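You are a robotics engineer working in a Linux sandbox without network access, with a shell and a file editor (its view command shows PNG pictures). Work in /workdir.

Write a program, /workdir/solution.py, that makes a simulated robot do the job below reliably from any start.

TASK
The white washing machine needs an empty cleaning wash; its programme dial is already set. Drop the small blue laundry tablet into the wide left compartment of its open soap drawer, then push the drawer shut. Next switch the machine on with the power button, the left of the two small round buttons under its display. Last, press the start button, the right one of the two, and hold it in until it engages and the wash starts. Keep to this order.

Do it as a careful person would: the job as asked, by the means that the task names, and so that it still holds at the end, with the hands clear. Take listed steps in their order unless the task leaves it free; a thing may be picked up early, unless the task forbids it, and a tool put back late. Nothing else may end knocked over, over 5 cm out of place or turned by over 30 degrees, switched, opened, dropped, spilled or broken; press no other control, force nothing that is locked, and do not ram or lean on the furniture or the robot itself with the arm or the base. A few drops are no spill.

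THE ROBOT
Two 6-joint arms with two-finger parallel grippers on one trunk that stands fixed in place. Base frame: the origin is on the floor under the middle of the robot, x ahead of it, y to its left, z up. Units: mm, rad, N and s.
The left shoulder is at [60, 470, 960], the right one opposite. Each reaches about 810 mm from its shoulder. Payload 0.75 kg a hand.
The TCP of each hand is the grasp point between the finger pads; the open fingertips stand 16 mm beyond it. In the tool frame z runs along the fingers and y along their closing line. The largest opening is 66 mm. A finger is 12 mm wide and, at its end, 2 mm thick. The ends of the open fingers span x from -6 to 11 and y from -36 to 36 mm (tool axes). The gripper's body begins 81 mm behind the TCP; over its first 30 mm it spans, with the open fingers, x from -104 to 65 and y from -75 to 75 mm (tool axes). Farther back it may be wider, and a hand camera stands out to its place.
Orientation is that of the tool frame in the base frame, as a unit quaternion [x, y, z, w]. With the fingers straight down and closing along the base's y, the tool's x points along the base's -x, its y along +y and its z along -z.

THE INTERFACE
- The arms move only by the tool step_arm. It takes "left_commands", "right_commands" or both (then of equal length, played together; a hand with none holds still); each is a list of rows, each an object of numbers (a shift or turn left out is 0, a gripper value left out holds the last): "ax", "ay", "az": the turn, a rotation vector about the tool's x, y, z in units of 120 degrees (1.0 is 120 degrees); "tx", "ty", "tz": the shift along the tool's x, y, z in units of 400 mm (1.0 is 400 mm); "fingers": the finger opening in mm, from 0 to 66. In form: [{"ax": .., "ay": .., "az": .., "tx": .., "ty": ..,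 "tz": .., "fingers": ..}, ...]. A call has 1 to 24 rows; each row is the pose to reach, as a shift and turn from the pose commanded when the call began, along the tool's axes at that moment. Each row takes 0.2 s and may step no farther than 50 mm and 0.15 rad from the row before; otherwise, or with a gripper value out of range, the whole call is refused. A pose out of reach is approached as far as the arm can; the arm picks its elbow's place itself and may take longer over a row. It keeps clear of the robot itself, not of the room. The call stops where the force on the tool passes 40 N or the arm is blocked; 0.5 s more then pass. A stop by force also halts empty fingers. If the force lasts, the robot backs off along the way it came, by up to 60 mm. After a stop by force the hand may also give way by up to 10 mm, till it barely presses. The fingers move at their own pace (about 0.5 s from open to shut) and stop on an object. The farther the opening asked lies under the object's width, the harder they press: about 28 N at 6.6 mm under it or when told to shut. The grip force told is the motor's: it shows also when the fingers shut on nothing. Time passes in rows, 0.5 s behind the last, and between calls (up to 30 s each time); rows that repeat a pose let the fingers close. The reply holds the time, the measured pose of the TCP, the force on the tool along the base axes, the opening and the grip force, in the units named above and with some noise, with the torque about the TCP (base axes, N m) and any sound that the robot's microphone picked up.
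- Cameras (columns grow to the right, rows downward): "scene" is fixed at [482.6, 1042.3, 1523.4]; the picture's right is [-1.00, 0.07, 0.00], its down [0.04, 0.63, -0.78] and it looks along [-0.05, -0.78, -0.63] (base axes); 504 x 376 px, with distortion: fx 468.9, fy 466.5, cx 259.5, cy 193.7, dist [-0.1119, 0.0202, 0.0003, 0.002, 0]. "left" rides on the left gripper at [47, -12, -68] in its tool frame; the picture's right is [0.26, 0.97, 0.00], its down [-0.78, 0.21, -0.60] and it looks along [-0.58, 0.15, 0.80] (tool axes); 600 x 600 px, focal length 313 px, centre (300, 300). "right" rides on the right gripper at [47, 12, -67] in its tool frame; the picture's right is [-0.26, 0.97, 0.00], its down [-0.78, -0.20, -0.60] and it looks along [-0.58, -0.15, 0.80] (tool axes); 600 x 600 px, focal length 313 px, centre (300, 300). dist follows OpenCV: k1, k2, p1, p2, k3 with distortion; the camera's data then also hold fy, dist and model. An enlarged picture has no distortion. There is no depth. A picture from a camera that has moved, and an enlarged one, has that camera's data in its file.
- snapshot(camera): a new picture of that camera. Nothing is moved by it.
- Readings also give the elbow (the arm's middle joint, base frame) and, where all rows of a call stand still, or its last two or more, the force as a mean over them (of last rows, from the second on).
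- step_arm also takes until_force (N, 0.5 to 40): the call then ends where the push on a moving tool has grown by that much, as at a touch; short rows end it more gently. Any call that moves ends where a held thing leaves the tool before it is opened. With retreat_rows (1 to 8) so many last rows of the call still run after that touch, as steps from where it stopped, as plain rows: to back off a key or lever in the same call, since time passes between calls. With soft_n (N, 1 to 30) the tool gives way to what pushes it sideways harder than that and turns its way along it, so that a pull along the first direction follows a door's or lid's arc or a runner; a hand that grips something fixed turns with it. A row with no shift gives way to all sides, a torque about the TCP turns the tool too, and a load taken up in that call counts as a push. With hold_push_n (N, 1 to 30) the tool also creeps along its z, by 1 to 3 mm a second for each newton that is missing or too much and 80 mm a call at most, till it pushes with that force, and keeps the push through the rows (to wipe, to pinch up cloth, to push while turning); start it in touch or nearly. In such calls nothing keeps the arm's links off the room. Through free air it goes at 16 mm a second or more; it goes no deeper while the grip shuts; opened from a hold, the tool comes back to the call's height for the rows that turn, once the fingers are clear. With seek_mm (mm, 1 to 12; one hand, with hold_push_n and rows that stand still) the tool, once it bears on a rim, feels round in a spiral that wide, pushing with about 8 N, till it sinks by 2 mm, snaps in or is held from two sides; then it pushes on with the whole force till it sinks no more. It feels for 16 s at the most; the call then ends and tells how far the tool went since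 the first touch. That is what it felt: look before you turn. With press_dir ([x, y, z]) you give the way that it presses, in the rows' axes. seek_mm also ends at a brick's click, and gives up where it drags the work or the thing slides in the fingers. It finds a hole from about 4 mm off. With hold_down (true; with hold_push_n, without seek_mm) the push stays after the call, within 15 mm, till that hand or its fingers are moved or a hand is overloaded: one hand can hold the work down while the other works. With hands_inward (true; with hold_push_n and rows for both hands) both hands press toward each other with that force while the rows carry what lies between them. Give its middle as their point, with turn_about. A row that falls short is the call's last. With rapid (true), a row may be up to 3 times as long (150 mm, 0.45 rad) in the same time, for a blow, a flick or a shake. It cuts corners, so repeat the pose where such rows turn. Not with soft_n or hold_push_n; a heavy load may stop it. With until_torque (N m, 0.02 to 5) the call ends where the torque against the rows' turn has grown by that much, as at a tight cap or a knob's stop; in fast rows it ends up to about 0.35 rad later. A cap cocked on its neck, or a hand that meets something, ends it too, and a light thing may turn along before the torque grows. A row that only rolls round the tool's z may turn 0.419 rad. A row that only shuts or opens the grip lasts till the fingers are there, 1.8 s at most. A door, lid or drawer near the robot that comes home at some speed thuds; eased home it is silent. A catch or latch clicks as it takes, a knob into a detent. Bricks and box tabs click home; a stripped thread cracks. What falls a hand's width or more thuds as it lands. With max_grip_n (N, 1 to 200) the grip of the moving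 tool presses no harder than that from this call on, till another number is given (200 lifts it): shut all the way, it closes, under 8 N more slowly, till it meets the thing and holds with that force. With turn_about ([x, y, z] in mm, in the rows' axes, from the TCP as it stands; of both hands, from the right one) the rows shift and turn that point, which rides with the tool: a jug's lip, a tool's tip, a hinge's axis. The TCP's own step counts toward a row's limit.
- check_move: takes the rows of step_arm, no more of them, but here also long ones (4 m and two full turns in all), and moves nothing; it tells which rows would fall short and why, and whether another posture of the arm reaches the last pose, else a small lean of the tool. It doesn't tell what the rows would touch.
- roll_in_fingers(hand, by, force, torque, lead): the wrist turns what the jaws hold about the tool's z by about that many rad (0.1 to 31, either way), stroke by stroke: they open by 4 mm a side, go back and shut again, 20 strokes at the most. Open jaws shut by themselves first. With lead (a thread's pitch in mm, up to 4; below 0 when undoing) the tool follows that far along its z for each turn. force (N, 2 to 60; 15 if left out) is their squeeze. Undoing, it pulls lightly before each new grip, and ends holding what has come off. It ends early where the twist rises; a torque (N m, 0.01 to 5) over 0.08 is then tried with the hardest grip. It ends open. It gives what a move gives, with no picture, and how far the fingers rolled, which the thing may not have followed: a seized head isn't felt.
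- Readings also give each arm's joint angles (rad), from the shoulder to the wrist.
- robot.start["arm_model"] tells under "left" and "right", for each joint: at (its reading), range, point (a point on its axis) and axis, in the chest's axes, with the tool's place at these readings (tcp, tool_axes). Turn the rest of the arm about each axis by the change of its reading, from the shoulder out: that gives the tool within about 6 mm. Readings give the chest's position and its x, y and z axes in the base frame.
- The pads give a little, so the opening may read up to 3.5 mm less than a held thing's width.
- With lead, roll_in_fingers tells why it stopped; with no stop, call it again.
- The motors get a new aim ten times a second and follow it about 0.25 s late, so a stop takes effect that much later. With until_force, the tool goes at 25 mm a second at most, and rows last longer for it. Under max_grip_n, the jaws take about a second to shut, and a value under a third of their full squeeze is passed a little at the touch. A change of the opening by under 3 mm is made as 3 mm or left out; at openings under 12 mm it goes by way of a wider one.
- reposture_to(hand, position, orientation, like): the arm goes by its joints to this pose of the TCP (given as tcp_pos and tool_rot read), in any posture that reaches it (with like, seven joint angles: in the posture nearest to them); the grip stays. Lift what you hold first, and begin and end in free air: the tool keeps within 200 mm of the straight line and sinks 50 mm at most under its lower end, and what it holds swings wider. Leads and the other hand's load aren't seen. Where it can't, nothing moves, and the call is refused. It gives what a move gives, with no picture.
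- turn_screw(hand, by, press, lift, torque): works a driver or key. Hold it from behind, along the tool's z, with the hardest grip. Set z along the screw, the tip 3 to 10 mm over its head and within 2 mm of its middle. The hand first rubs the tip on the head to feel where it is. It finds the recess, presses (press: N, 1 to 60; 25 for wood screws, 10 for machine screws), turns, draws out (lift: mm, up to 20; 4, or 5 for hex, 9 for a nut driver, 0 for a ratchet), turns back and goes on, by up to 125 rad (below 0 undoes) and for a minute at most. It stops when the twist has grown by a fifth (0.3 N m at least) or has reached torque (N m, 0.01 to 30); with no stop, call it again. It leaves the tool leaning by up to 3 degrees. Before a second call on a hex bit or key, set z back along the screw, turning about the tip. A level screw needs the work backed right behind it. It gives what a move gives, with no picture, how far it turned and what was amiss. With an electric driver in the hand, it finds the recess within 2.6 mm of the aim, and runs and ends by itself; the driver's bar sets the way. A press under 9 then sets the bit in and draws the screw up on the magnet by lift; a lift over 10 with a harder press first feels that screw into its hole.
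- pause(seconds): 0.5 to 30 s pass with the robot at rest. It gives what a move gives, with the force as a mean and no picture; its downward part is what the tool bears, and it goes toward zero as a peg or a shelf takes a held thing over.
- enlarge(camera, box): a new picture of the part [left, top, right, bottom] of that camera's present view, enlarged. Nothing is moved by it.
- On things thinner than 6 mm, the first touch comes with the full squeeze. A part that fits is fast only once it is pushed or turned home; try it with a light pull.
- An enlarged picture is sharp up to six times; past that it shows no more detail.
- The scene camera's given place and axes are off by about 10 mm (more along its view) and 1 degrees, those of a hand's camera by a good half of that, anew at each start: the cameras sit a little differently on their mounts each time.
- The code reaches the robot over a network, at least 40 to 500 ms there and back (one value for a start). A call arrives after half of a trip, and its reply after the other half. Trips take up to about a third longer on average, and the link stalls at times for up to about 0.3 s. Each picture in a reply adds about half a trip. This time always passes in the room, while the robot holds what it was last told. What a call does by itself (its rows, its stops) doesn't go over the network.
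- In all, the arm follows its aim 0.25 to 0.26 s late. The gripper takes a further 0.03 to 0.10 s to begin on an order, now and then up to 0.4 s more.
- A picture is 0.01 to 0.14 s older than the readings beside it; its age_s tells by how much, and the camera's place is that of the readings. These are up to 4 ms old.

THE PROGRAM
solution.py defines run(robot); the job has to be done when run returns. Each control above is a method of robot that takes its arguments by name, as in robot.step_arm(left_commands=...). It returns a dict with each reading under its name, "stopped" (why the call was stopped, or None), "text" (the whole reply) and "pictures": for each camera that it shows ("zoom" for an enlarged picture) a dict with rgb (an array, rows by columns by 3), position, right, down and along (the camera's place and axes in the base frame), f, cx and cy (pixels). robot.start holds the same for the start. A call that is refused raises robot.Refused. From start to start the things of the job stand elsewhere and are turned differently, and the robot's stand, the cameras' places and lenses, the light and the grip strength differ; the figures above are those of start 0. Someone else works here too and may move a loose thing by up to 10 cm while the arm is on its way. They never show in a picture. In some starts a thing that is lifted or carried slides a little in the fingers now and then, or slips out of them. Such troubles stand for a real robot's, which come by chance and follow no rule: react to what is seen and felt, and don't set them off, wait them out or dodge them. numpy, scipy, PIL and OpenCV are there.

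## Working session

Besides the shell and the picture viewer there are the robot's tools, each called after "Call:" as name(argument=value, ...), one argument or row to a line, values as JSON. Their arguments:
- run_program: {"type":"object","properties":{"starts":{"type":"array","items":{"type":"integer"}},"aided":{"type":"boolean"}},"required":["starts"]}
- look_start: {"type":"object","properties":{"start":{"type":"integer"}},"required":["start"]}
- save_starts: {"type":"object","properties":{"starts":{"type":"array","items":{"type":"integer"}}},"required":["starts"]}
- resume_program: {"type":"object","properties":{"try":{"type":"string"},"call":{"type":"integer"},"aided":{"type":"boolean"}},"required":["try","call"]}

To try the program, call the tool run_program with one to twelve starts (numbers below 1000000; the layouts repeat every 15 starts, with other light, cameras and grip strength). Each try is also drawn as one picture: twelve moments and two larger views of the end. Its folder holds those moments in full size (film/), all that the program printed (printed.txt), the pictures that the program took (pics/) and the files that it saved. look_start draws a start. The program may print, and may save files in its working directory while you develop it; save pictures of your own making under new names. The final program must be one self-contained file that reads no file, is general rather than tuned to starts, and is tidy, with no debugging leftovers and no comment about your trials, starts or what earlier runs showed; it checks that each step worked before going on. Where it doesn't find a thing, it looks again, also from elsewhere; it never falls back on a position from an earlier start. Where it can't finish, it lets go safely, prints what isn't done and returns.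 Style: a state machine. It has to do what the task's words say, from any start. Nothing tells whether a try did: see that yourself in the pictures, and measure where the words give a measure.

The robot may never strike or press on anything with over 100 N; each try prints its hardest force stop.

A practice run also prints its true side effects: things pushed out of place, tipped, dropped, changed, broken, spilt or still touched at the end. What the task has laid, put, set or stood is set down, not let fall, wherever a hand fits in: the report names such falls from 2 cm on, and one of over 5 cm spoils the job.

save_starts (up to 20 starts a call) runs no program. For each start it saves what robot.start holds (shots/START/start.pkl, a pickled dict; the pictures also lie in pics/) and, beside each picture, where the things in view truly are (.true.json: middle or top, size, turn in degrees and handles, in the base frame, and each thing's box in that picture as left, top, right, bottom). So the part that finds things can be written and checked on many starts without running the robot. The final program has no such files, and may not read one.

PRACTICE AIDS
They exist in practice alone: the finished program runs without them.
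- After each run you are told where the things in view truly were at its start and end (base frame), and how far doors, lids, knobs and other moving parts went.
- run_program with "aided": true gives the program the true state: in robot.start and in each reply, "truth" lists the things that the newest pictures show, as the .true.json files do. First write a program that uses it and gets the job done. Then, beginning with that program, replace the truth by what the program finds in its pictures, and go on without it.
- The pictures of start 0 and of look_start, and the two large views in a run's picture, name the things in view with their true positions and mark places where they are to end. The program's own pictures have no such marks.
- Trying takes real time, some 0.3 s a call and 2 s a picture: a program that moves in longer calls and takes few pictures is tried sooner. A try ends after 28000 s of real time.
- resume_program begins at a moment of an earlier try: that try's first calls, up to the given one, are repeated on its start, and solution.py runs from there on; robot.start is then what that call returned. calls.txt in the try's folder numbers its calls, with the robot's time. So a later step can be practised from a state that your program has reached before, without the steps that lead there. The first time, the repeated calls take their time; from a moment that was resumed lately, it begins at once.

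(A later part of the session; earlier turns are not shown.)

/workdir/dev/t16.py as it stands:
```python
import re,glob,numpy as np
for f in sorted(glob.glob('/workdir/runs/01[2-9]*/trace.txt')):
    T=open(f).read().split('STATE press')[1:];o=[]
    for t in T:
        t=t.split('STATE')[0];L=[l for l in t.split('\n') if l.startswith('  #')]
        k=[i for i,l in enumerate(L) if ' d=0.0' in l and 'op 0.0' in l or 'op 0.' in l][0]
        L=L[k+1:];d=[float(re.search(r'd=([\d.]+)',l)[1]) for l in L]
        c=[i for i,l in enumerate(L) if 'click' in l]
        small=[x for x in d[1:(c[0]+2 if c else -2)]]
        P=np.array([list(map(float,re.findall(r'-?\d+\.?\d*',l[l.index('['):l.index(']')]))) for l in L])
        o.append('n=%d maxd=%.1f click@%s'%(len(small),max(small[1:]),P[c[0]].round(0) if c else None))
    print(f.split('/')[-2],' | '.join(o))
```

Call:
run_program(
  starts=[303,1504,2707,3909,4511,6012,7514,80005,150002,600008,810010,990000],
)

```text
start 303: the program ran to its end; ended at 161 s after 91 calls; force stops 1, the hardest at 40 N; side effects: none; picture: runs/016_start303/film.png
truly, at the start (base frame, mm): laundry tablet middle [623.0, 9.0, 865.0], turned 155.0 degrees; washer soap drawer inside top [510.0, 199.0, 741.0], turned -90.0 degrees; washer soap drawer middle [487.0, 156.0, 770.0], slid to 180.0 (shut 0.0, open 200.0); washer power button middle [584.0, -180.0, 760.0], slid to -0.0 (shut 0.0, open 2.0); washer start button middle [584.0, -285.0, 760.0], slid to -0.0 (shut 0.0, open 2.0); washer program dial middle [576.0, -25.0, 776.0], turned to 45.0 degrees (shut 0.0, open 315.0); dryer start button middle [564.0, 335.0, 760.0], slid to -0.0 (shut 0.0, open 2.0)
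truly, at the end (base frame, mm): washer soap drawer middle [667.0, 156.0, 770.0], slid to -0.0 (shut 0.0, open 200.0); washer start button middle [584.0, -285.0, 760.0], slid to -0.0 (shut 0.0, open 2.0); utility room door lever middle [495.0, -585.0, 950.0], turned to -0.0 degrees (shut 0.0, open 40.0); washer program dial middle [576.0, -25.0, 776.0], turned to 45.0 degrees (shut 0.0, open 315.0); painter rag middle [807.0, -131.0, 851.0], its own corners [[647.0, -26.0, 851.0], [698.0, -281.0, 852.0], [957.0, -233.0, 851.0], [906.0, 22.0, 852.0]], 100% lying open; dryer start button middle [564.0, 335.0, 760.0], slid to -0.0 (shut 0.0, open 2.0)
truly, parts that move: washer soap drawer slides from 0 (shut) to 200 (open) mm: 180 at the start, -0 to 180 on the way, -0 at the end; washer power button slides from 0 (shut) to 2 (open) mm: -0 at the start, -0 to 2 on the way, -0 at the end; washer start button slides from 0 (shut) to 2 (open) mm: -0 at the start, -0 to 2 on the way, -0 at the end; washer program dial turns from 0 (shut) to 315 (open) degrees: 45 at the start, 45 to 45 on the way, 45 at the end; dryer start button slides from 0 (shut) to 2 (open) mm: -0 at the start, -0 to -0 on the way, -0 at the end; utility room door lever turns from 0 (shut) to 40 (open) degrees: -0 at the start, -0 to -0 on the way, -0 at the end; washer door turns from 0 (shut) to 130 (open) degrees: 0 at the start, 0 to 0 on the way, 0 at the end; dryer power button slides from 0 (shut) to 2 (open) mm: -0 at the start, -0 to -0 on the way, -0 at the end
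The tablet is in the drawer, the drawer is shut and the wash is running.

start 1504: the program ran to its end; ended at 146 s after 96 calls; force stops 1, the hardest at 40 N; side effects: none; picture: runs/016_start1504/film.png
truly, at the start (base frame, mm): laundry tablet middle [661.0, 68.0, 865.0], turned -25.0 degrees; washer soap drawer inside top [560.0, 249.0, 741.0], turned -90.0 degrees; washer soap drawer middle [537.0, 205.0, 770.0], slid to 180.0 (shut 0.0, open 200.0); washer power button middle [634.0, -130.0, 760.0], slid to -0.0 (shut 0.0, open 2.0); washer start button middle [634.0, -235.0, 760.0], slid to -0.0 (shut 0.0, open 2.0); washer program dial middle [626.0, 25.0, 776.0], turned to 45.0 degrees (shut 0.0, open 315.0)
truly, at the end (base frame, mm): washer soap drawer middle [717.0, 205.0, 770.0], slid to -0.0 (shut 0.0, open 200.0); utility room door lever middle [545.0, -535.0, 950.0], turned to -0.0 degrees (shut 0.0, open 40.0); washer program dial middle [626.0, 25.0, 776.0], turned to 45.0 degrees (shut 0.0, open 315.0); painter rag middle [857.0, -81.0, 851.0], its own corners [[697.0, 24.0, 851.0], [748.0, -231.0, 852.0], [1007.0, -183.0, 851.0], [956.0, 72.0, 852.0]], 100% lying open
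truly, parts that move: washer soap drawer slides from 0 (shut) to 200 (open) mm: 180 at the start, -0 to 180 on the way, -0 at the end; washer power button slides from 0 (shut) to 2 (open) mm: -0 at the start, -0 to 2 on the way, -0 at the end; washer start button slides from 0 (shut) to 2 (open) mm: -0 at the start, -0 to 2 on the way, -0 at the end; washer program dial turns from 0 (shut) to 315 (open) degrees: 45 at the start, 45 to 45 on the way, 45 at the end; utility room door lever turns from 0 (shut) to 40 (open) degrees: -0 at the start, -0 to -0 on the way, -0 at the end; dryer start button slides from 0 (shut) to 2 (open) mm: -0 at the start, -0 to -0 on the way, -0 at the end; dryer power button slides from 0 (shut) to 2 (open) mm: -0 at the start, -0 to -0 on the way, -0 at the end; dryer program dial turns from 0 (shut) to 315 (open) degrees: 0 at the start, 0 to 0 on the way, 0 at the end
The tablet is in the drawer, the drawer is shut and the wash is running.

start 2707: the program ran to its end; ended at 134 s after 90 calls; force stops 0; side effects: none; picture: runs/016_start2707/film.png
truly, at the start (base frame, mm): laundry tablet middle [626.0, 22.0, 865.0], turned -68.0 degrees; washer soap drawer inside top [510.0, 249.0, 741.0], turned -90.0 degrees; washer soap drawer middle [487.0, 205.0, 770.0], slid to 180.0 (shut 0.0, open 200.0); washer power button middle [584.0, -130.0, 760.0], slid to -0.0 (shut 0.0, open 2.0); washer start button middle [584.0, -235.0, 760.0], slid to -0.0 (shut 0.0, open 2.0); washer program dial middle [576.0, 25.0, 776.0], turned to 45.0 degrees (shut 0.0, open 315.0); rubber mixing bowl middle [734.0, 200.0, 893.0], turned -90.0 degrees
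truly, at the end (base frame, mm): washer soap drawer middle [667.0, 205.0, 770.0], slid to 0.0 (shut 0.0, open 200.0); washer power button middle [584.0, -130.0, 760.0], slid to -0.0 (shut 0.0, open 2.0); washer start button middle [584.0, -235.0, 760.0], slid to -0.0 (shut 0.0, open 2.0); utility room door lever middle [495.0, -535.0, 950.0], turned to -0.0 degrees (shut 0.0, open 40.0); washer program dial middle [576.0, 25.0, 776.0], turned to 45.0 degrees (shut 0.0, open 315.0); painter rag middle [807.0, -81.0, 851.0], its own corners [[647.0, 24.0, 851.0], [698.0, -231.0, 852.0], [957.0, -183.0, 851.0], [906.0, 72.0, 852.0]], 100% lying open
truly, parts that move: washer soap drawer slides from 0 (shut) to 200 (open) mm: 180 at the start, 0 to 180 on the way, 0 at the end; washer power button slides from 0 (shut) to 2 (open) mm: -0 at the start, -0 to 2 on the way, -0 at the end; washer start button slides from 0 (shut) to 2 (open) mm: -0 at the start, -0 to 2 on the way, -0 at the end; washer program dial turns from 0 (shut) to 315 (open) degrees: 45 at the start, 45 to 45 on the way, 45 at the end; utility room door lever turns from 0 (shut) to 40 (open) degrees: -0 at the start, -0 to -0 on the way, -0 at the end; dryer start button slides from 0 (shut) to 2 (open) mm: -0 at the start, -0 to -0 on the way, -0 at the end; dryer program dial turns from 0 (shut) to 315 (open) degrees: 0 at the start, 0 to 0 on the way, 0 at the end; washer door turns from 0 (shut) to 130 (open) degrees: 0 at the start, 0 to 0 on the way, 0 at the end
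The tablet is in the drawer, the drawer is shut and the wash is running.

start 3909: the program ran to its end; ended at 145 s after 88 calls; force stops 0; side effects: none; picture: runs/016_start3909/film.png
truly, at the start (base frame, mm): laundry tablet middle [681.0, 162.0, 865.0], turned 35.0 degrees; washer soap drawer middle [537.0, 255.0, 770.0], slid to 180.0 (shut 0.0, open 200.0); washer power button middle [634.0, -80.0, 760.0], slid to -0.0 (shut 0.0, open 2.0); washer start button middle [634.0, -185.0, 760.0], slid to -0.0 (shut 0.0, open 2.0); dryer program dial middle [606.0, 695.0, 776.0], turned to 0.0 degrees (shut 0.0, open 315.0)
truly, at the end (base frame, mm): washer soap drawer middle [717.0, 255.0, 770.0], slid to 0.0 (shut 0.0, open 200.0); utility room door lever middle [545.0, -485.0, 950.0], turned to -0.0 degrees (shut 0.0, open 40.0); washer program dial middle [626.0, 75.0, 776.0], turned to 45.0 degrees (shut 0.0, open 315.0); painter rag middle [857.0, -31.0, 851.0], its own corners [[698.0, 74.0, 851.0], [748.0, -181.0, 852.0], [1007.0, -133.0, 851.0], [956.0, 122.0, 852.0]], 100% lying open; dryer program dial middle [606.0, 695.0, 776.0], turned to 0.0 degrees (shut 0.0, open 315.0)
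truly, parts that move: washer soap drawer slides from 0 (shut) to 200 (open) mm: 180 at the start, 0 to 180 on the way, 0 at the end; washer power button slides from 0 (shut) to 2 (open) mm: -0 at the start, -0 to 1.4 on the way, -0 at the end; washer start button slides from 0 (shut) to 2 (open) mm: -0 at the start, -0 to 2 on the way, -0 at the end; dryer program dial turns from 0 (shut) to 315 (open) degrees: 0 at the start, 0 to 0 on the way, 0 at the end; utility room door lever turns from 0 (shut) to 40 (open) degrees: -0 at the start, -0 to -0 on the way, -0 at the end; washer program dial turns from 0 (shut) to 315 (open) degrees: 45 at the start, 45 to 45 on the way, 45 at the end; dryer start button slides from 0 (shut) to 2 (open) mm: -0 at the start, -0 to -0 on the way, -0 at the end; washer door turns from 0 (shut) to 130 (open) degrees: 0 at the start, 0 to 0 on the way, 0 at the end
The tablet is in the drawer, the drawer is shut and the wash is running.

start 4511: the program ran to its end; ended at 144 s after 90 calls; force stops 0; side effects: none; picture: runs/016_start4511/film.png
truly, at the start (base frame, mm): laundry tablet middle [608.0, 138.0, 865.0], turned -71.0 degrees; washer soap drawer middle [487.0, 206.0, 770.0], slid to 180.0 (shut 0.0, open 200.0); washer power button middle [584.0, -130.0, 760.0], slid to -0.0 (shut 0.0, open 2.0); washer start button middle [584.0, -235.0, 760.0], slid to -0.0 (shut 0.0, open 2.0); washer program dial middle [576.0, 25.0, 776.0], turned to 45.0 degrees (shut 0.0, open 315.0); dryer program dial middle [556.0, 645.0, 776.0], turned to 0.0 degrees (shut 0.0, open 315.0); utility room door lever middle [495.0, -535.0, 950.0], turned to -0.0 degrees (shut 0.0, open 40.0)
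truly, at the end (base frame, mm): washer soap drawer middle [667.0, 206.0, 770.0], slid to 0.0 (shut 0.0, open 200.0); washer power button middle [584.0, -130.0, 760.0], slid to -0.0 (shut 0.0, open 2.0); washer start button middle [584.0, -235.0, 760.0], slid to -0.0 (shut 0.0, open 2.0); utility room door lever middle [495.0, -535.0, 950.0], turned to -0.0 degrees (shut 0.0, open 40.0); washer program dial middle [576.0, 25.0, 776.0], turned to 45.0 degrees (shut 0.0, open 315.0); painter rag middle [807.0, -81.0, 851.0], its own corners [[647.0, 24.0, 851.0], [698.0, -231.0, 852.0], [957.0, -183.0, 851.0], [906.0, 72.0, 852.0]], 100% lying open; dryer program dial middle [556.0, 645.0, 776.0], turned to 0.0 degrees (shut 0.0, open 315.0)
truly, parts that move: washer soap drawer slides from 0 (shut) to 200 (open) mm: 180 at the start, 0 to 180 on the way, 0 at the end; washer power button slides from 0 (shut) to 2 (open) mm: -0 at the start, -0 to 2 on the way, -0 at the end; washer start button slides from 0 (shut) to 2 (open) mm: -0 at the start, -0 to 2 on the way, -0 at the end; washer program dial turns from 0 (shut) to 315 (open) degrees: 45 at the start, 45 to 45 on the way, 45 at the end; dryer program dial turns from 0 (shut) to 315 (open) degrees: 0 at the start, 0 to 0 on the way, 0 at the end; utility room door lever turns from 0 (shut) to 40 (open) degrees: -0 at the start, -0 to -0 on the way, -0 at the end; dryer start button slides from 0 (shut) to 2 (open) mm: -0 at the start, -0 to -0 on the way, -0 at the end; dryer power button slides from 0 (shut) to 2 (open) mm: -0 at the start, -0 to -0 on the way, -0 at the end
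The tablet is in the drawer, the drawer is shut and the wash is running.

start 6012: the program ran to its end; ended at 133 s after 90 calls; force stops 0; side effects: none; picture: runs/016_start6012/film.png
truly, at the start (base frame, mm): laundry tablet middle [688.0, 145.0, 865.0], turned -84.0 degrees; washer soap drawer inside top [560.0, 249.0, 741.0], turned -90.0 degrees; washer soap drawer middle [537.0, 206.0, 770.0], slid to 180.0 (shut 0.0, open 200.0); washer power button middle [634.0, -130.0, 760.0], slid to -0.0 (shut 0.0, open 2.0); washer start button middle [634.0, -235.0, 760.0], slid to -0.0 (shut 0.0, open 2.0); washer program dial middle [626.0, 25.0, 776.0], turned to 45.0 degrees (shut 0.0, open 315.0)
truly, at the end (base frame, mm): washer soap drawer middle [717.0, 206.0, 770.0], slid to 0.0 (shut 0.0, open 200.0); washer power button middle [634.0, -130.0, 760.0], slid to -0.0 (shut 0.0, open 2.0); washer start button middle [634.0, -235.0, 760.0], slid to -0.0 (shut 0.0, open 2.0); utility room door lever middle [545.0, -535.0, 950.0], turned to -0.0 degrees (shut 0.0, open 40.0); washer program dial middle [626.0, 25.0, 776.0], turned to 45.0 degrees (shut 0.0, open 315.0); painter rag middle [857.0, -81.0, 851.0], its own corners [[697.0, 24.0, 851.0], [748.0, -231.0, 852.0], [1007.0, -183.0, 851.0], [956.0, 72.0, 852.0]], 100% lying open
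truly, parts that move: washer soap drawer slides from 0 (shut) to 200 (open) mm: 180 at the start, 0 to 180 on the way, 0 at the end; washer power button slides from 0 (shut) to 2 (open) mm: -0 at the start, -0 to 2 on the way, -0 at the end; washer start button slides from 0 (shut) to 2 (open) mm: -0 at the start, -0 to 2 on the way, -0 at the end; washer program dial turns from 0 (shut) to 315 (open) degrees: 45 at the start, 45 to 45 on the way, 45 at the end; utility room door lever turns from 0 (shut) to 40 (open) degrees: -0 at the start, -0 to -0 on the way, -0 at the end; dryer start button slides from 0 (shut) to 2 (open) mm: -0 at the start, -0 to -0 on the way, -0 at the end; dryer program dial turns from 0 (shut) to 315 (open) degrees: 0 at the start, 0 to 0 on the way, 0 at the end; washer door turns from 0 (shut) to 130 (open) degrees: 0 at the start, 0 to 0 on the way, 0 at the end
The tablet is in the drawer, the drawer is shut and the wash is running.

start 7514: the program ran to its end; ended at 147 s after 94 calls; force stops 0; side effects: none; picture: runs/016_start7514/film.png
truly, at the start (base frame, mm): laundry tablet middle [652.0, 172.0, 865.0], turned -69.0 degrees; washer soap drawer middle [487.0, 206.0, 770.0], slid to 180.0 (shut 0.0, open 200.0); washer power button middle [584.0, -130.0, 760.0], slid to -0.0 (shut 0.0, open 2.0); washer start button middle [584.0, -235.0, 760.0], slid to -0.0 (shut 0.0, open 2.0); dryer program dial middle [556.0, 645.0, 776.0], turned to 0.0 degrees (shut 0.0, open 315.0)
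truly, at the end (base frame, mm): washer soap drawer middle [667.0, 206.0, 770.0], slid to 0.0 (shut 0.0, open 200.0); utility room door lever middle [495.0, -535.0, 950.0], turned to -0.0 degrees (shut 0.0, open 40.0); washer program dial middle [576.0, 25.0, 776.0], turned to 45.0 degrees (shut 0.0, open 315.0); painter rag middle [807.0, -81.0, 851.0], its own corners [[647.0, 24.0, 851.0], [698.0, -231.0, 852.0], [957.0, -183.0, 851.0], [906.0, 72.0, 852.0]], 100% lying open
truly, parts that move: washer soap drawer slides from 0 (shut) to 200 (open) mm: 180 at the start, 0 to 180 on the way, 0 at the end; washer power button slides from 0 (shut) to 2 (open) mm: -0 at the start, -0 to 2 on the way, -0 at the end; washer start button slides from 0 (shut) to 2 (open) mm: -0 at the start, -0 to 2 on the way, -0 at the end; dryer program dial turns from 0 (shut) to 315 (open) degrees: 0 at the start, 0 to 0 on the way, 0 at the end; utility room door lever turns from 0 (shut) to 40 (open) degrees: -0 at the start, -0 to -0 on the way, -0 at the end; washer program dial turns from 0 (shut) to 315 (open) degrees: 45 at the start, 45 to 45 on the way, 45 at the end; dryer start button slides from 0 (shut) to 2 (open) mm: -0 at the start, -0 to -0 on the way, -0 at the end; washer door turns from 0 (shut) to 130 (open) degrees: 0 at the start, 0 to 0 on the way, 0 at the end
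The tablet is in the drawer, the drawer is shut and the wash is running.

start 80005: the program ran to its end; ended at 128 s after 87 calls; force stops 0; side effects: none; picture: runs/016_start80005/film.png
truly, at the start (base frame, mm): laundry tablet middle [609.0, 83.0, 865.0], turned -148.0 degrees; washer soap drawer middle [487.0, 155.0, 770.0], slid to 180.0 (shut 0.0, open 200.0); washer power button middle [584.0, -180.0, 760.0], slid to -0.0 (shut 0.0, open 2.0); washer start button middle [584.0, -285.0, 760.0], slid to -0.0 (shut 0.0, open 2.0); dryer program dial middle [556.0, 595.0, 776.0], turned to 0.0 degrees (shut 0.0, open 315.0); dryer water tank middle [638.0, 778.0, 768.0], slid to 0.0 (shut 0.0, open 200.0); washer program dial middle [576.0, -25.0, 776.0], turned to 45.0 degrees (shut 0.0, open 315.0); shop towel middle [737.0, 728.0, 853.0], its own corners [[615.0, 853.0, 853.0], [610.0, 615.0, 854.0], [852.0, 608.0, 853.0], [856.0, 847.0, 853.0]], 100% lying open
truly, at the end (base frame, mm): washer soap drawer middle [667.0, 155.0, 770.0], slid to 0.0 (shut 0.0, open 200.0); washer power button middle [584.0, -180.0, 760.0], slid to -0.0 (shut 0.0, open 2.0); washer start button middle [584.0, -285.0, 760.0], slid to -0.0 (shut 0.0, open 2.0); utility room door lever middle [495.0, -585.0, 950.0], turned to -0.0 degrees (shut 0.0, open 40.0); washer program dial middle [576.0, -25.0, 776.0], turned to 45.0 degrees (shut 0.0, open 315.0); painter rag middle [807.0, -131.0, 851.0], its own corners [[647.0, -26.0, 851.0], [698.0, -281.0, 852.0], [957.0, -233.0, 851.0], [906.0, 22.0, 852.0]], 100% lying open; dryer program dial middle [556.0, 595.0, 776.0], turned to 0.0 degrees (shut 0.0, open 315.0)
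truly, parts that move: washer soap drawer slides from 0 (shut) to 200 (open) mm: 180 at the start, 0 to 180 on the way, 0 at the end; washer power button slides from 0 (shut) to 2 (open) mm: -0 at the start, -0 to 1.7 on the way, -0 at the end; washer start button slides from 0 (shut) to 2 (open) mm: -0 at the start, -0 to 2 on the way, -0 at the end; dryer program dial turns from 0 (shut) to 315 (open) degrees: 0 at the start, 0 to 0 on the way, 0 at the end; dryer water tank slides from 0 (shut) to 200 (open) mm: 0 at the start, 0 to 0 on the way, 0 at the end; washer program dial turns from 0 (shut) to 315 (open) degrees: 45 at the start, 45 to 45 on the way, 45 at the end; utility room door lever turns from 0 (shut) to 40 (open) degrees: -0 at the start, -0 to -0 on the way, -0 at the end; dryer start button slides from 0 (shut) to 2 (open) mm: -0 at the start, -0 to -0 on the way, -0 at the end
The tablet is in the drawer, the drawer is shut and the wash is running.

start 150002: the program ran to its end; ended at 139 s after 89 calls; force stops 0; side effects: none; picture: runs/016_start150002/film.png
truly, at the start (base frame, mm): laundry tablet middle [623.0, 62.0, 865.0], turned -109.0 degrees; washer soap drawer middle [487.0, 206.0, 770.0], slid to 180.0 (shut 0.0, open 200.0); washer power button middle [584.0, -130.0, 760.0], slid to -0.0 (shut 0.0, open 2.0); washer start button middle [584.0, -235.0, 760.0], slid to -0.0 (shut 0.0, open 2.0); dryer program dial middle [556.0, 645.0, 776.0], turned to 0.0 degrees (shut 0.0, open 315.0); washer program dial middle [576.0, 25.0, 776.0], turned to 45.0 degrees (shut 0.0, open 315.0); utility room door lever middle [495.0, -535.0, 950.0], turned to -0.0 degrees (shut 0.0, open 40.0)
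truly, at the end (base frame, mm): washer soap drawer middle [667.0, 206.0, 770.0], slid to 0.0 (shut 0.0, open 200.0); utility room door lever middle [495.0, -535.0, 950.0], turned to -0.0 degrees (shut 0.0, open 40.0); washer program dial middle [576.0, 25.0, 776.0], turned to 45.0 degrees (shut 0.0, open 315.0); painter rag middle [807.0, -81.0, 851.0], its own corners [[647.0, 24.0, 851.0], [698.0, -231.0, 852.0], [957.0, -183.0, 851.0], [906.0, 72.0, 852.0]], 100% lying open; dryer power button middle [564.0, 490.0, 760.0], slid to -0.0 (shut 0.0, open 2.0); dryer start button middle [564.0, 385.0, 760.0], slid to -0.0 (shut 0.0, open 2.0)
truly, parts that move: washer soap drawer slides from 0 (shut) to 200 (open) mm: 180 at the start, 0 to 180 on the way, 0 at the end; washer power button slides from 0 (shut) to 2 (open) mm: -0 at the start, -0 to 2 on the way, -0 at the end; washer start button slides from 0 (shut) to 2 (open) mm: -0 at the start, -0 to 2 on the way, -0 at the end; dryer program dial turns from 0 (shut) to 315 (open) degrees: 0 at the start, 0 to 0 on the way, 0 at the end; washer program dial turns from 0 (shut) to 315 (open) degrees: 45 at the start, 45 to 45 on the way, 45 at the end; utility room door lever turns from 0 (shut) to 40 (open) degrees: -0 at the start, -0 to -0 on the way, -0 at the end; dryer power button slides from 0 (shut) to 2 (open) mm: -0 at the start, -0 to -0 on the way, -0 at the end; washer door turns from 0 (shut) to 130 (open) degrees: 0 at the start, 0 to 0 on the way, 0 at the end
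The tablet is in the drawer, the drawer is shut and the wash is running.

start 600008: the program ran to its end; ended at 207 s after 117 calls; force stops 1, the hardest at 40 N; side effects: none; picture: runs/016_start600008/film.png
truly, at the start (base frame, mm): laundry tablet middle [614.0, 60.0, 865.0], turned 167.0 degrees; washer soap drawer inside top [510.0, 199.0, 741.0], turned -90.0 degrees; washer soap drawer middle [487.0, 156.0, 770.0], slid to 180.0 (shut 0.0, open 200.0); washer power button middle [584.0, -180.0, 760.0], slid to -0.0 (shut 0.0, open 2.0); washer start button middle [584.0, -285.0, 760.0], slid to -0.0 (shut 0.0, open 2.0); washer program dial middle [576.0, -25.0, 776.0], turned to 45.0 degrees (shut 0.0, open 315.0); dryer start button middle [564.0, 335.0, 760.0], slid to -0.0 (shut 0.0, open 2.0); rubber mixing bowl middle [729.0, 150.0, 893.0], turned -90.0 degrees
truly, at the end (base frame, mm): washer soap drawer middle [667.0, 156.0, 770.0], slid to -0.0 (shut 0.0, open 200.0); utility room door lever middle [495.0, -585.0, 950.0], turned to -0.0 degrees (shut 0.0, open 40.0); washer program dial middle [576.0, -25.0, 776.0], turned to 45.0 degrees (shut 0.0, open 315.0); painter rag middle [807.0, -131.0, 851.0], its own corners [[647.0, -26.0, 851.0], [698.0, -281.0, 852.0], [957.0, -233.0, 851.0], [906.0, 22.0, 852.0]], 100% lying open
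truly, parts that move: washer soap drawer slides from 0 (shut) to 200 (open) mm: 180 at the start, -0 to 180 on the way, -0 at the end; washer power button slides from 0 (shut) to 2 (open) mm: -0 at the start, -0 to 2 on the way, -0 at the end; washer start button slides from 0 (shut) to 2 (open) mm: -0 at the start, -0 to 2 on the way, -0 at the end; washer program dial turns from 0 (shut) to 315 (open) degrees: 45 at the start, 45 to 45 on the way, 45 at the end; dryer start button slides from 0 (shut) to 2 (open) mm: -0 at the start, -0 to -0 on the way, -0 at the end; utility room door lever turns from 0 (shut) to 40 (open) degrees: -0 at the start, -0 to -0 on the way, -0 at the end; dryer program dial turns from 0 (shut) to 315 (open) degrees: 0 at the start, 0 to 0 on the way, 0 at the end; washer door turns from 0 (shut) to 130 (open) degrees: 0 at the start, 0 to 0 on the way, 0 at the end
The tablet is in the drawer, the drawer is shut and the wash is running.

start 810010: the program ran to its end; ended at 155 s after 98 calls; force stops 0; side effects: none; picture: runs/016_start810010/film.png
truly, at the start (base frame, mm): laundry tablet middle [609.0, 83.0, 865.0], turned -148.0 degrees; washer soap drawer middle [487.0, 156.0, 770.0], slid to 180.0 (shut 0.0, open 200.0); washer power button middle [584.0, -180.0, 760.0], slid to -0.0 (shut 0.0, open 2.0); washer start button middle [584.0, -285.0, 760.0], slid to -0.0 (shut 0.0, open 2.0); dryer program dial middle [556.0, 595.0, 776.0], turned to 0.0 degrees (shut 0.0, open 315.0); washer program dial middle [576.0, -25.0, 776.0], turned to 45.0 degrees (shut 0.0, open 315.0); dryer water tank middle [638.0, 778.0, 768.0], slid to 0.0 (shut 0.0, open 200.0)
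truly, at the end (base frame, mm): washer soap drawer middle [667.0, 156.0, 770.0], slid to 0.0 (shut 0.0, open 200.0); washer program dial middle [576.0, -25.0, 776.0], turned to 45.0 degrees (shut 0.0, open 315.0); utility room door lever middle [495.0, -585.0, 950.0], turned to -0.0 degrees (shut 0.0, open 40.0); painter rag middle [807.0, -131.0, 851.0], its own corners [[647.0, -26.0, 851.0], [698.0, -281.0, 852.0], [957.0, -233.0, 851.0], [906.0, 22.0, 852.0]], 100% lying open
truly, parts that move: washer soap drawer slides from 0 (shut) to 200 (open) mm: 180 at the start, 0 to 180 on the way, 0 at the end; washer power button slides from 0 (shut) to 2 (open) mm: -0 at the start, -0 to 2 on the way, -0 at the end; washer start button slides from 0 (shut) to 2 (open) mm: -0 at the start, -0 to 2 on the way, -0 at the end; dryer program dial turns from 0 (shut) to 315 (open) degrees: 0 at the start, 0 to 0 on the way, 0 at the end; washer program dial turns from 0 (shut) to 315 (open) degrees: 45 at the start, 45 to 45 on the way, 45 at the end; dryer water tank slides from 0 (shut) to 200 (open) mm: 0 at the start, 0 to 0 on the way, 0 at the end; utility room door lever turns from 0 (shut) to 40 (open) degrees: -0 at the start, -0 to -0 on the way, -0 at the end; dryer start button slides from 0 (shut) to 2 (open) mm: -0 at the start, -0 to -0 on the way, -0 at the end
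The tablet is in the drawer, the drawer is shut and the wash is running.

start 990000: the program ran to its end; ended at 132 s after 89 calls; force stops 0; side effects: none; picture: runs/016_start990000/film.png
truly, at the start (base frame, mm): laundry tablet middle [679.0, 210.0, 865.0], turned -157.0 degrees; washer soap drawer inside top [560.0, 299.0, 741.0], turned -90.0 degrees; washer soap drawer middle [537.0, 255.0, 770.0], slid to 180.0 (shut 0.0, open 200.0); washer power button middle [634.0, -80.0, 760.0], slid to -0.0 (shut 0.0, open 2.0); washer start button middle [634.0, -185.0, 760.0], slid to -0.0 (shut 0.0, open 2.0); washer program dial middle [626.0, 75.0, 776.0], turned to 45.0 degrees (shut 0.0, open 315.0); utility room door lever middle [545.0, -485.0, 950.0], turned to -0.0 degrees (shut 0.0, open 40.0); dryer start button middle [614.0, 435.0, 760.0], slid to -0.0 (shut 0.0, open 2.0)
truly, at the end (base frame, mm): washer soap drawer middle [717.0, 255.0, 770.0], slid to 0.0 (shut 0.0, open 200.0); utility room door lever middle [545.0, -485.0, 950.0], turned to -0.0 degrees (shut 0.0, open 40.0); washer program dial middle [626.0, 75.0, 776.0], turned to 45.0 degrees (shut 0.0, open 315.0); painter rag middle [857.0, -31.0, 851.0], its own corners [[698.0, 74.0, 851.0], [748.0, -181.0, 852.0], [1007.0, -133.0, 851.0], [956.0, 122.0, 852.0]], 100% lying open
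truly, parts that move: washer soap drawer slides from 0 (shut) to 200 (open) mm: 180 at the start, 0 to 180 on the way, 0 at the end; washer power button slides from 0 (shut) to 2 (open) mm: -0 at the start, -0 to 1.9 on the way, -0 at the end; washer start button slides from 0 (shut) to 2 (open) mm: -0 at the start, -0 to 2 on the way, -0 at the end; washer program dial turns from 0 (shut) to 315 (open) degrees: 45 at the start, 45 to 45 on the way, 45 at the end; utility room door lever turns from 0 (shut) to 40 (open) degrees: -0 at the start, -0 to -0 on the way, -0 at the end; dryer start button slides from 0 (shut) to 2 (open) mm: -0 at the start, -0 to -0 on the way, -0 at the end; washer door turns from 0 (shut) to 130 (open) degrees: 0 at the start, 0 to 0 on the way, 0 at the end; dryer power button slides from 0 (shut) to 2 (open) mm: -0 at the start, -0 to -0 on the way, -0 at the end
The tablet is in the drawer, the drawer is shut and the wash is running.
```

```bash
cd /workdir; python3 dev/sm.py 016; python3 dev/t16.py | grep ^016; sed -n '/STATE shut_drawer/,$p' runs/016_start600008/trace.txt | cut -c1-190
```

```text
016_start303 34,33 LOOK_ None LINE_ PICK 27,26,870 OOR 18,21,865 28,26,867 CARRY DROP CHECK -92,221 SHUT_ STOP( the force on the tool passed its limit ) <click> PRESS <click> PRESS <click> d0.082
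016_start1504 23,43 LOOK_ None LINE_ PICK 25,49,867 27,54,870 28,53,870 CARRY DROP CHECK -100,218 SHUT_ STOP( the force on the tool passed its limit ) <click> PRESS <click> PRESS <click> d0.075
016_start2707 38,-4 LOOK_ None LINE_ PICK 38,-1,875 39,1,875 39,2,875 CARRY DROP CHECK -82,218 SHUT_ <click> PRESS <click> PRESS <click> d0.068
016_start3909 42,87 LOOK_ NOFIT 42,89 LINE_ PICK 38,88,860 40,89,859 42,90,859 CARRY DROP CHECK -84,244 SHUT_ <click> PRESS <click> PRESS <click> d0.075
016_start4511 19,112 LOOK_ 19,114 LINE_ PICK 16,99,863 19,103,860 20,107,860 CARRY DROP CHECK -86,243 SHUT_ <click> PRESS <click> PRESS <click> d0.087
016_start6012 49,119 LOOK_ 49,121 LINE_ PICK 74,109,845 56,113,860 54,116,860 CARRY DROP CHECK -81,217 SHUT_ <click> PRESS <click> PRESS <click> d0.079
016_start7514 62,144 LOOK_ 62,148 LINE_ PICK 65,147,861 68,150,860 68,153,860 CARRY DROP CHECK -84,243 SHUT_ <click> s0.9 PRESS <click> PRESS <click> d0.077
016_start80005 21,105 LOOK_ 20,108 LINE_ PICK 28,108,853 24,104,852 23,103,854 CARRY DROP CHECK -83,248 SHUT_ <click> PRESS <click> PRESS <click> d0.077
016_start150002 35,34 LOOK_ None LINE_ f0.71 PICK 28,33,868 26,33,866 24,33,866 CARRY DROP CHECK -80,244 SHUT_ <click> s0.5 PRESS <click> PRESS <click> d0.085
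016_start600008 26,86 LOOK_ None LINE_ PICK 24,85,871 24,87,870 26,88,870 CARRY DROP CHECK -88,247 SHUT_ STOP( the force on the tool passed its limit ) <click> PRESS <click> PRESS <click> d0.007 d0.009 d0.009 PRESS <click> d0.181
016_start810010 20,108 LOOK_ 20,109 LINE_ PICK 27,108,853 24,104,853 23,102,853 CARRY DROP CHECK -82,248 SHUT_ <click> PRESS <click> PRESS <click> d0.071
016_start990000 41,135 LOOK_ 39,136 LINE_ PICK 46,129,861 41,127,864 41,126,863 CARRY DROP CHECK -83,247 SHUT_ <click> PRESS <click> PRESS <click> d0.074
016_start150002 n=7 maxd=3.6 click@[ -17. -161.  766.] | n=6 maxd=2.7 click@[ -18. -264.  766.]
016_start1504 n=8 maxd=5.0 click@[ -17. -161.  766.] | n=6 maxd=3.2 click@[ -19. -265.  766.]
016_start2707 n=7 maxd=2.2 click@[ -16. -163.  766.] | n=6 maxd=2.8 click@[ -18. -265.  766.]
016_start303 n=6 maxd=2.8 click@[ -17. -161.  767.] | n=6 maxd=3.2 click@[ -19. -264.  766.]
016_start3909 n=6 maxd=3.3 click@[ -18. -162.  767.] | n=6 maxd=3.3 click@[ -19. -266.  766.]
016_start4511 n=7 maxd=4.0 click@[ -17. -163.  767.] | n=7 maxd=4.8 click@[ -18. -265.  766.]
016_start600008 n=6 maxd=2.1 click@[ -18. -161.  766.] | n=11 maxd=5.5 click@[ -19. -263.  766.] | n=6 maxd=2.7 click@[ -19. -264.  767.]
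016_start6012 n=7 maxd=3.6 click@[ -17. -162.  767.] | n=6 maxd=3.9 click@[ -18. -265.  766.]
016_start7514 n=6 maxd=3.6 click@[ -18. -162.  767.] | n=6 maxd=2.6 click@[ -20. -265.  766.]
016_start80005 n=6 maxd=2.7 click@[ -18. -160.  766.] | n=5 maxd=3.2 click@[ -19. -264.  767.]
016_start810010 n=7 maxd=2.8 click@[ -18. -162.  766.] | n=6 maxd=2.7 click@[ -20. -264.  766.]
016_start990000 n=6 maxd=2.4 click@[ -17. -163.  766.] | n=6 maxd=10.1 click@[ -19. -267.  766.]
STATE shut_drawer
  #37 step l t=67.0 n=3 d=0.0 [-241.   182.2  828.2] F [0.1 3.3 3.3] op 0.0 20.9  
  #38 step l t=68.4 n=3 d=35.3 [-214.4  189.   810.3] F [-8.5 10.8  5.4] op 0.0 21.2  
  #39 step l t=69.6 n=2 d=5.4 [-209.2  186.4  811. ] F [-7.2 10.1  3.4] op 0.0 20.7  
  #40 step l t=73.1 n=13 d=59.4 [-151.7  185.   811.9] F [-11.7  10.7   4.8] op 0.0 21.1  
  #41 step l t=75.9 n=10 d=41.9 [-110.2  184.3  811.2] F [-10.8   7.3   4.4] op 0.0 20.8  
  #42 step l t=78.7 n=10 d=40.5 [-70.  184.3 811.3] F [-14.3  11.6   4.3] op 0.0 21.1  
  #43 step l t=81.5 n=10 d=40.3 [-30.6 185.3 811.7] F [-15.2  11.9   3.7] op 0.0 21.0  
  #44 step l t=84.7 n=20 d=55.9 [ -5.5 183.8 809.7] F [ 4.9 -6.1  1.8] op 0.0 20.8 stopped in row 12 (left hand): the force on the tool changed by as much as was asked; the  
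  #45 step l t=86.3 n=8 d=31.2 [ -2.8 181.9 808.4] F [ 9.8 -9.  -0.7] op 0.0 0.1 stopped in row 5 (left hand): the force on the tool passed its limit at 40 N (the readings heard: click
  #46 step l t=88.6 n=7 d=112.1 [-109.2  189.6  834.5] F [ 11.8 -11.2  -7.8] op 65.9 0.1  
  #47 step l t=91.6 n=11 d=406.7 [-291.5  487.2 1047.4] F [  1.   -2.4 -10.9] op 65.9 0.1  
STATE face_buttons
  #48 step r t=93.4 n=5 d=161.5 [-207.2 -249.5  953.2] F [-8.5 -5.5  0.6] op 66.0 0.1  
  #49 repo r t=96.6 n=1 d=0.0 [-136.4 -263.9  838.1] F [5.2 2.9 6.3] op 66.0 0.1  
  fit (447, 0.92, 0.1) [-14.3   5.1   0.8  -3.5  -5.9   5.3]
STATE switch_on
  #51 step r t=100.0 n=4 d=73.7 [ -91.4 -239.8  819.5] F [-10.5  -3.3   6.7] op 66.0 0.1  
  fit (466, 0.92, 0.0) [ 2.1 -0.3  1.3 -1.  -0.2 -0.3]
  digits 0.0
STATE press [  -4. -155.  760.] 0 0
  #53 step r t=102.8 n=4 d=59.0 [ -75.4 -193.1  792.1] F [-9.  -5.3  8.4] op 66.0 0.1  
  fit (447, 0.93, 0.0) [ 0.9 -1.8 -2.6  0.6 -1.   0.7]
  #55 step r t=105.4 n=3 d=35.7 [ -45.9 -175.4  781.1] F [-11.6  -7.3   7.3] op 66.0 0.1  
  fit (412, 0.96, 0.0) [ 0.5 -1.3  0.1 -0.2 -0.5 -0. ]
  #57 step r t=108.3 n=3 d=0.0 [ -45.7 -176.   780.3] F [-6.9 -5.1  7.6] op 0.0 20.8  
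  #58 step r t=109.9 n=4 d=23.4 [ -34.2 -159.9  767.5] F [-12.3  -5.3   9.3] op 0.0 21.4  
  #59 step r t=111.6 n=4 d=9.4 [ -25.4 -160.8  767.1] F [-12.4  -4.3   8. ] op 0.0 20.7  
  #60 step r t=112.8 n=2 d=2.1 [ -23.1 -161.6  766. ] F [-12.8  -5.8   8.9] op 0.0 20.7  
  #61 step r t=114.0 n=2 d=2.1 [ -21.1 -161.   766. ] F [-12.1  -5.3   8.6] op 0.0 21.4  
  #62 step r t=115.2 n=2 d=2.1 [ -19.4 -161.4  766.5] F [-13.5  -5.4   7.4] op 0.0 21.2  
  #63 step r t=116.4 n=2 d=2.0 [ -18.2 -161.3  766.3] F [-14.3  -6.9   8.8] op 0.0 20.8  heard: click
  #64 step r t=117.7 n=2 d=2.0 [ -16.9 -160.5  766. ] F [-17.3  -8.1   9.6] op 0.0 21.0  
  #65 step r t=119.3 n=4 d=44.5 [ -56.7 -177.7  761.5] F [ 12.7   4.3 -13. ] op 0.0 21.0  
  #66 step r t=120.5 n=2 d=16.8 [ -57.2 -173.6  779.5] F [ 10.4   3.7 -13.3] op 0.0 21.3  
STATE switch_on
  #67 step r t=122.3 n=5 d=84.0 [ -88.4 -236.6  825.3] F [  9.4   4.7 -14.6] op 65.6 0.1  
  fit (491, 0.9, 0.0) [-0.7  2.4  3.6 -0.4  1.8 -0.4]
  digits 0.249
STATE start_wash
STATE press [  -4. -260.  760.] 4 0
  #69 step r t=125.1 n=4 d=58.7 [ -75.6 -280.4  808.3] F [3.4 2.8 6.9] op 65.6 0.0  
  #70 step r t=126.3 n=2 d=16.4 [ -80.4 -283.   793. ] F [3.2 2.2 6.3] op 65.6 0.1  
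  fit (381, 0.89, 0.0) [ 1.9 -0.2 -3.4  0.2 -0.9  0.4]
  #72 step r t=128.8 n=3 d=33.4 [ -53.6 -274.7  777.9] F [-11.4  -2.6   8.5] op 65.6 0.1  
  #73 step r t=130.0 n=2 d=4.5 [ -49.3 -274.5  778.4] F [-10.   -3.8   6.9] op 65.6 0.1  
  fit (357, 0.88, 0.0) [ 1.8 -0.6  0.5 -0.2 -0.4  0.1]
  #75 step r t=132.9 n=3 d=0.0 [ -47.1 -273.1  780. ] F [-5.4 -0.5  7.1] op 0.0 20.7  
  #76 step r t=134.6 n=4 d=20.5 [ -35.1 -264.8  767.4] F [-10.3  -4.6   9.2] op 0.0 21.0  
  #77 step r t=136.2 n=4 d=9.5 [ -25.9 -261.4  765.8] F [-11.7  -3.1   7.6] op 0.0 19.8  
  #78 step r t=137.4 n=2 d=3.1 [ -24.7 -264.4  765.1] F [-11.   -2.9   5.8] op 0.0 20.8  
  #79 step r t=138.7 n=2 d=2.7 [ -24.2 -263.8  764.7] F [-11.4  -2.    4. ] op 0.0 20.5  
  #80 step r t=139.9 n=2 d=2.9 [ -22.8 -263.6  764.4] F [-9.  -3.6  3.8] op 0.0 20.8  
  #81 step r t=141.1 n=2 d=3.2 [ -21.3 -263.7  764.4] F [-9.8 -1.4  0.1] op 0.0 20.6  
  #82 step r t=142.3 n=2 d=3.2 [ -20.1 -264.2  764.4] F [-8.8 -1.6 -1.1] op 0.0 20.2  
  #83 step r t=143.5 n=2 d=3.3 [ -19.2 -263.9  763.5] F [-8.3 -2.  -4. ] op 0.0 20.4  
  #84 step r t=144.8 n=2 d=4.1 [ -19.7 -263.8  762.1] F [-6.3 -0.8 -7.6] op 0.0 21.1  
  #85 step r t=146.0 n=2 d=5.5 [ -19.6 -263.6  762.3] F [ -5.9  -0.8 -10.8] op 0.0 20.6  
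  #86 step r t=147.2 n=2 d=5.4 [ -18.6 -263.3  766.3] F [ -4.1   0.8 -12.8] op 0.0 21.2  heard: click
  #87 step r t=148.4 n=2 d=2.3 [ -17.9 -263.   766.6] F [-10.5  -3.3  -8.8] op 0.0 20.4  
  #88 paus r t=153.2 n=1 d=0.0 [ -17.8 -262.9  766.7] F [-9.9 -2.9 -8.4] op 0.0 20.6  
  #89 step r t=154.8 n=4 d=44.8 [ -50.3 -272.3  787.3] F [ 10.7   2.7 -12.3] op 0.0 20.3  
  #90 step r t=156.1 n=2 d=13.7 [ -58.6 -271.6  781.2] F [  9.4   2.2 -10.5] op 0.0 20.7  
  #91 step r t=157.9 n=5 d=60.3 [ -88.2 -240.2  821.7] F [  9.5   3.9 -13.9] op 65.9 0.1  
  fit (462, 0.91, 0.0) [-4.   1.6  2.5 -0.   1.2 -0.7]
  digits 0.249
  differ 0.007
  #93 paus r t=163.1 n=1 d=0.0 [ -92.5 -239.8  822.6] F [  7.1   1.8 -11.8] op 65.9 0.1  
  fit (459, 0.91, 0.0) [ 0.   0.  -0.3  0.  -0.   0. ]
  digits 0.25
  differ 0.009
  #95 paus r t=168.2 n=1 d=0.0 [ -92.9 -239.8  822.8] F [  5.1   1.9 -10.6] op 65.9 0.1  
  fit (464, 0.92, 0.0) [-0.1  0.3  0.1 -0.   0.  -0.1]
  digits 0.249
  differ 0.009
  #97 paus r t=173.3 n=1 d=0.0 [ -92.8 -239.4  823.8] F [ 3.1  0.9 -9. ] op 65.9 0.0  
STATE start_wash
STATE press [  -4. -260.  760.] 6 1
  #98 step r t=174.9 n=4 d=54.4 [ -79.6 -280.9  804.1] F [-7.1 -1.1  8.5] op 65.9 0.1  
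  #99 step r t=176.1 n=2 d=11.4 [ -81.4 -282.6  792.5] F [-7.4 -2.1  9.2] op 65.9 0.0  
  fit (382, 0.89, 0.0) [ 1.9 -1.2 -2.9  0.2 -0.8  0.6]
  #101 step r t=178.8 n=3 d=34.0 [ -48.2 -273.8  780.4] F [-10.5  -4.1   7.6] op 65.9 0.0  
  fit (376, 0.89, 0.0) [ 1.3 -0.3  1.  -0.1 -0.2  0.1]
  #103 step r t=181.8 n=3 d=0.0 [ -46.7 -273.7  781.2] F [-8.7 -1.9  5.9] op 0.0 21.3  
  #104 step r t=183.4 n=4 d=21.3 [ -34.7 -264.6  766.8] F [-11.2  -5.3   7.6] op 0.0 21.1  
  #105 step r t=185.0 n=4 d=9.1 [ -26.  -261.8  766.5] F [-11.4  -3.1   8.2] op 0.0 21.6  
  #106 step r t=186.2 n=2 d=2.7 [ -23.9 -263.   766.5] F [-10.9  -2.6   7.5] op 0.0 20.8  
  #107 step r t=187.5 n=2 d=2.1 [ -22.1 -263.5  767.1] F [-11.9  -3.1   8.7] op 0.0 21.6  
  #108 step r t=188.7 n=2 d=2.0 [ -20.3 -263.4  766.9] F [-12.4  -4.1   9.2] op 0.0 21.1  
  #109 step r t=189.9 n=2 d=2.0 [ -18.6 -263.5  766.6] F [-14.3  -3.2  10.9] op 0.0 21.4  heard: click
  #110 step r t=191.1 n=2 d=2.0 [ -18.1 -263.3  766.2] F [-20.7  -4.1  11.7] op 0.0 20.8  
  #111 step r t=192.3 n=2 d=2.1 [ -17.7 -262.9  766. ] F [-24.4  -5.7  12.9] op 0.0 20.9  
  #112 paus r t=199.2 n=1 d=0.0 [ -17.4 -262.7  765.5] F [-23.8  -5.5  12.2] op 0.0 21.6  
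  #113 step r t=200.8 n=4 d=45.5 [ -58.2 -276.1  763.7] F [ 11.    3.2 -13. ] op 0.0 20.6  
  #114 step r t=202.0 n=2 d=14.9 [ -60.4 -272.7  777.6] F [ 10.7   2.2 -13.3] op 0.0 21.1  
  #115 step r t=203.8 n=5 d=62.8 [ -87.  -237.6  824.7] F [ 10.4   2.2 -13.7] op 65.6 0.0  
  fit (491, 0.9, 0.0) [-3.   0.7  2.4 -0.   1.1 -0.5]
  digits 0.295
  differ 0.181
STATE finish
  #117 step r t=206.7 n=4 d=130.4 [-159.7 -238.4  939.3] F [11.7  7.  -9.1] op 65.6 0.2  
```

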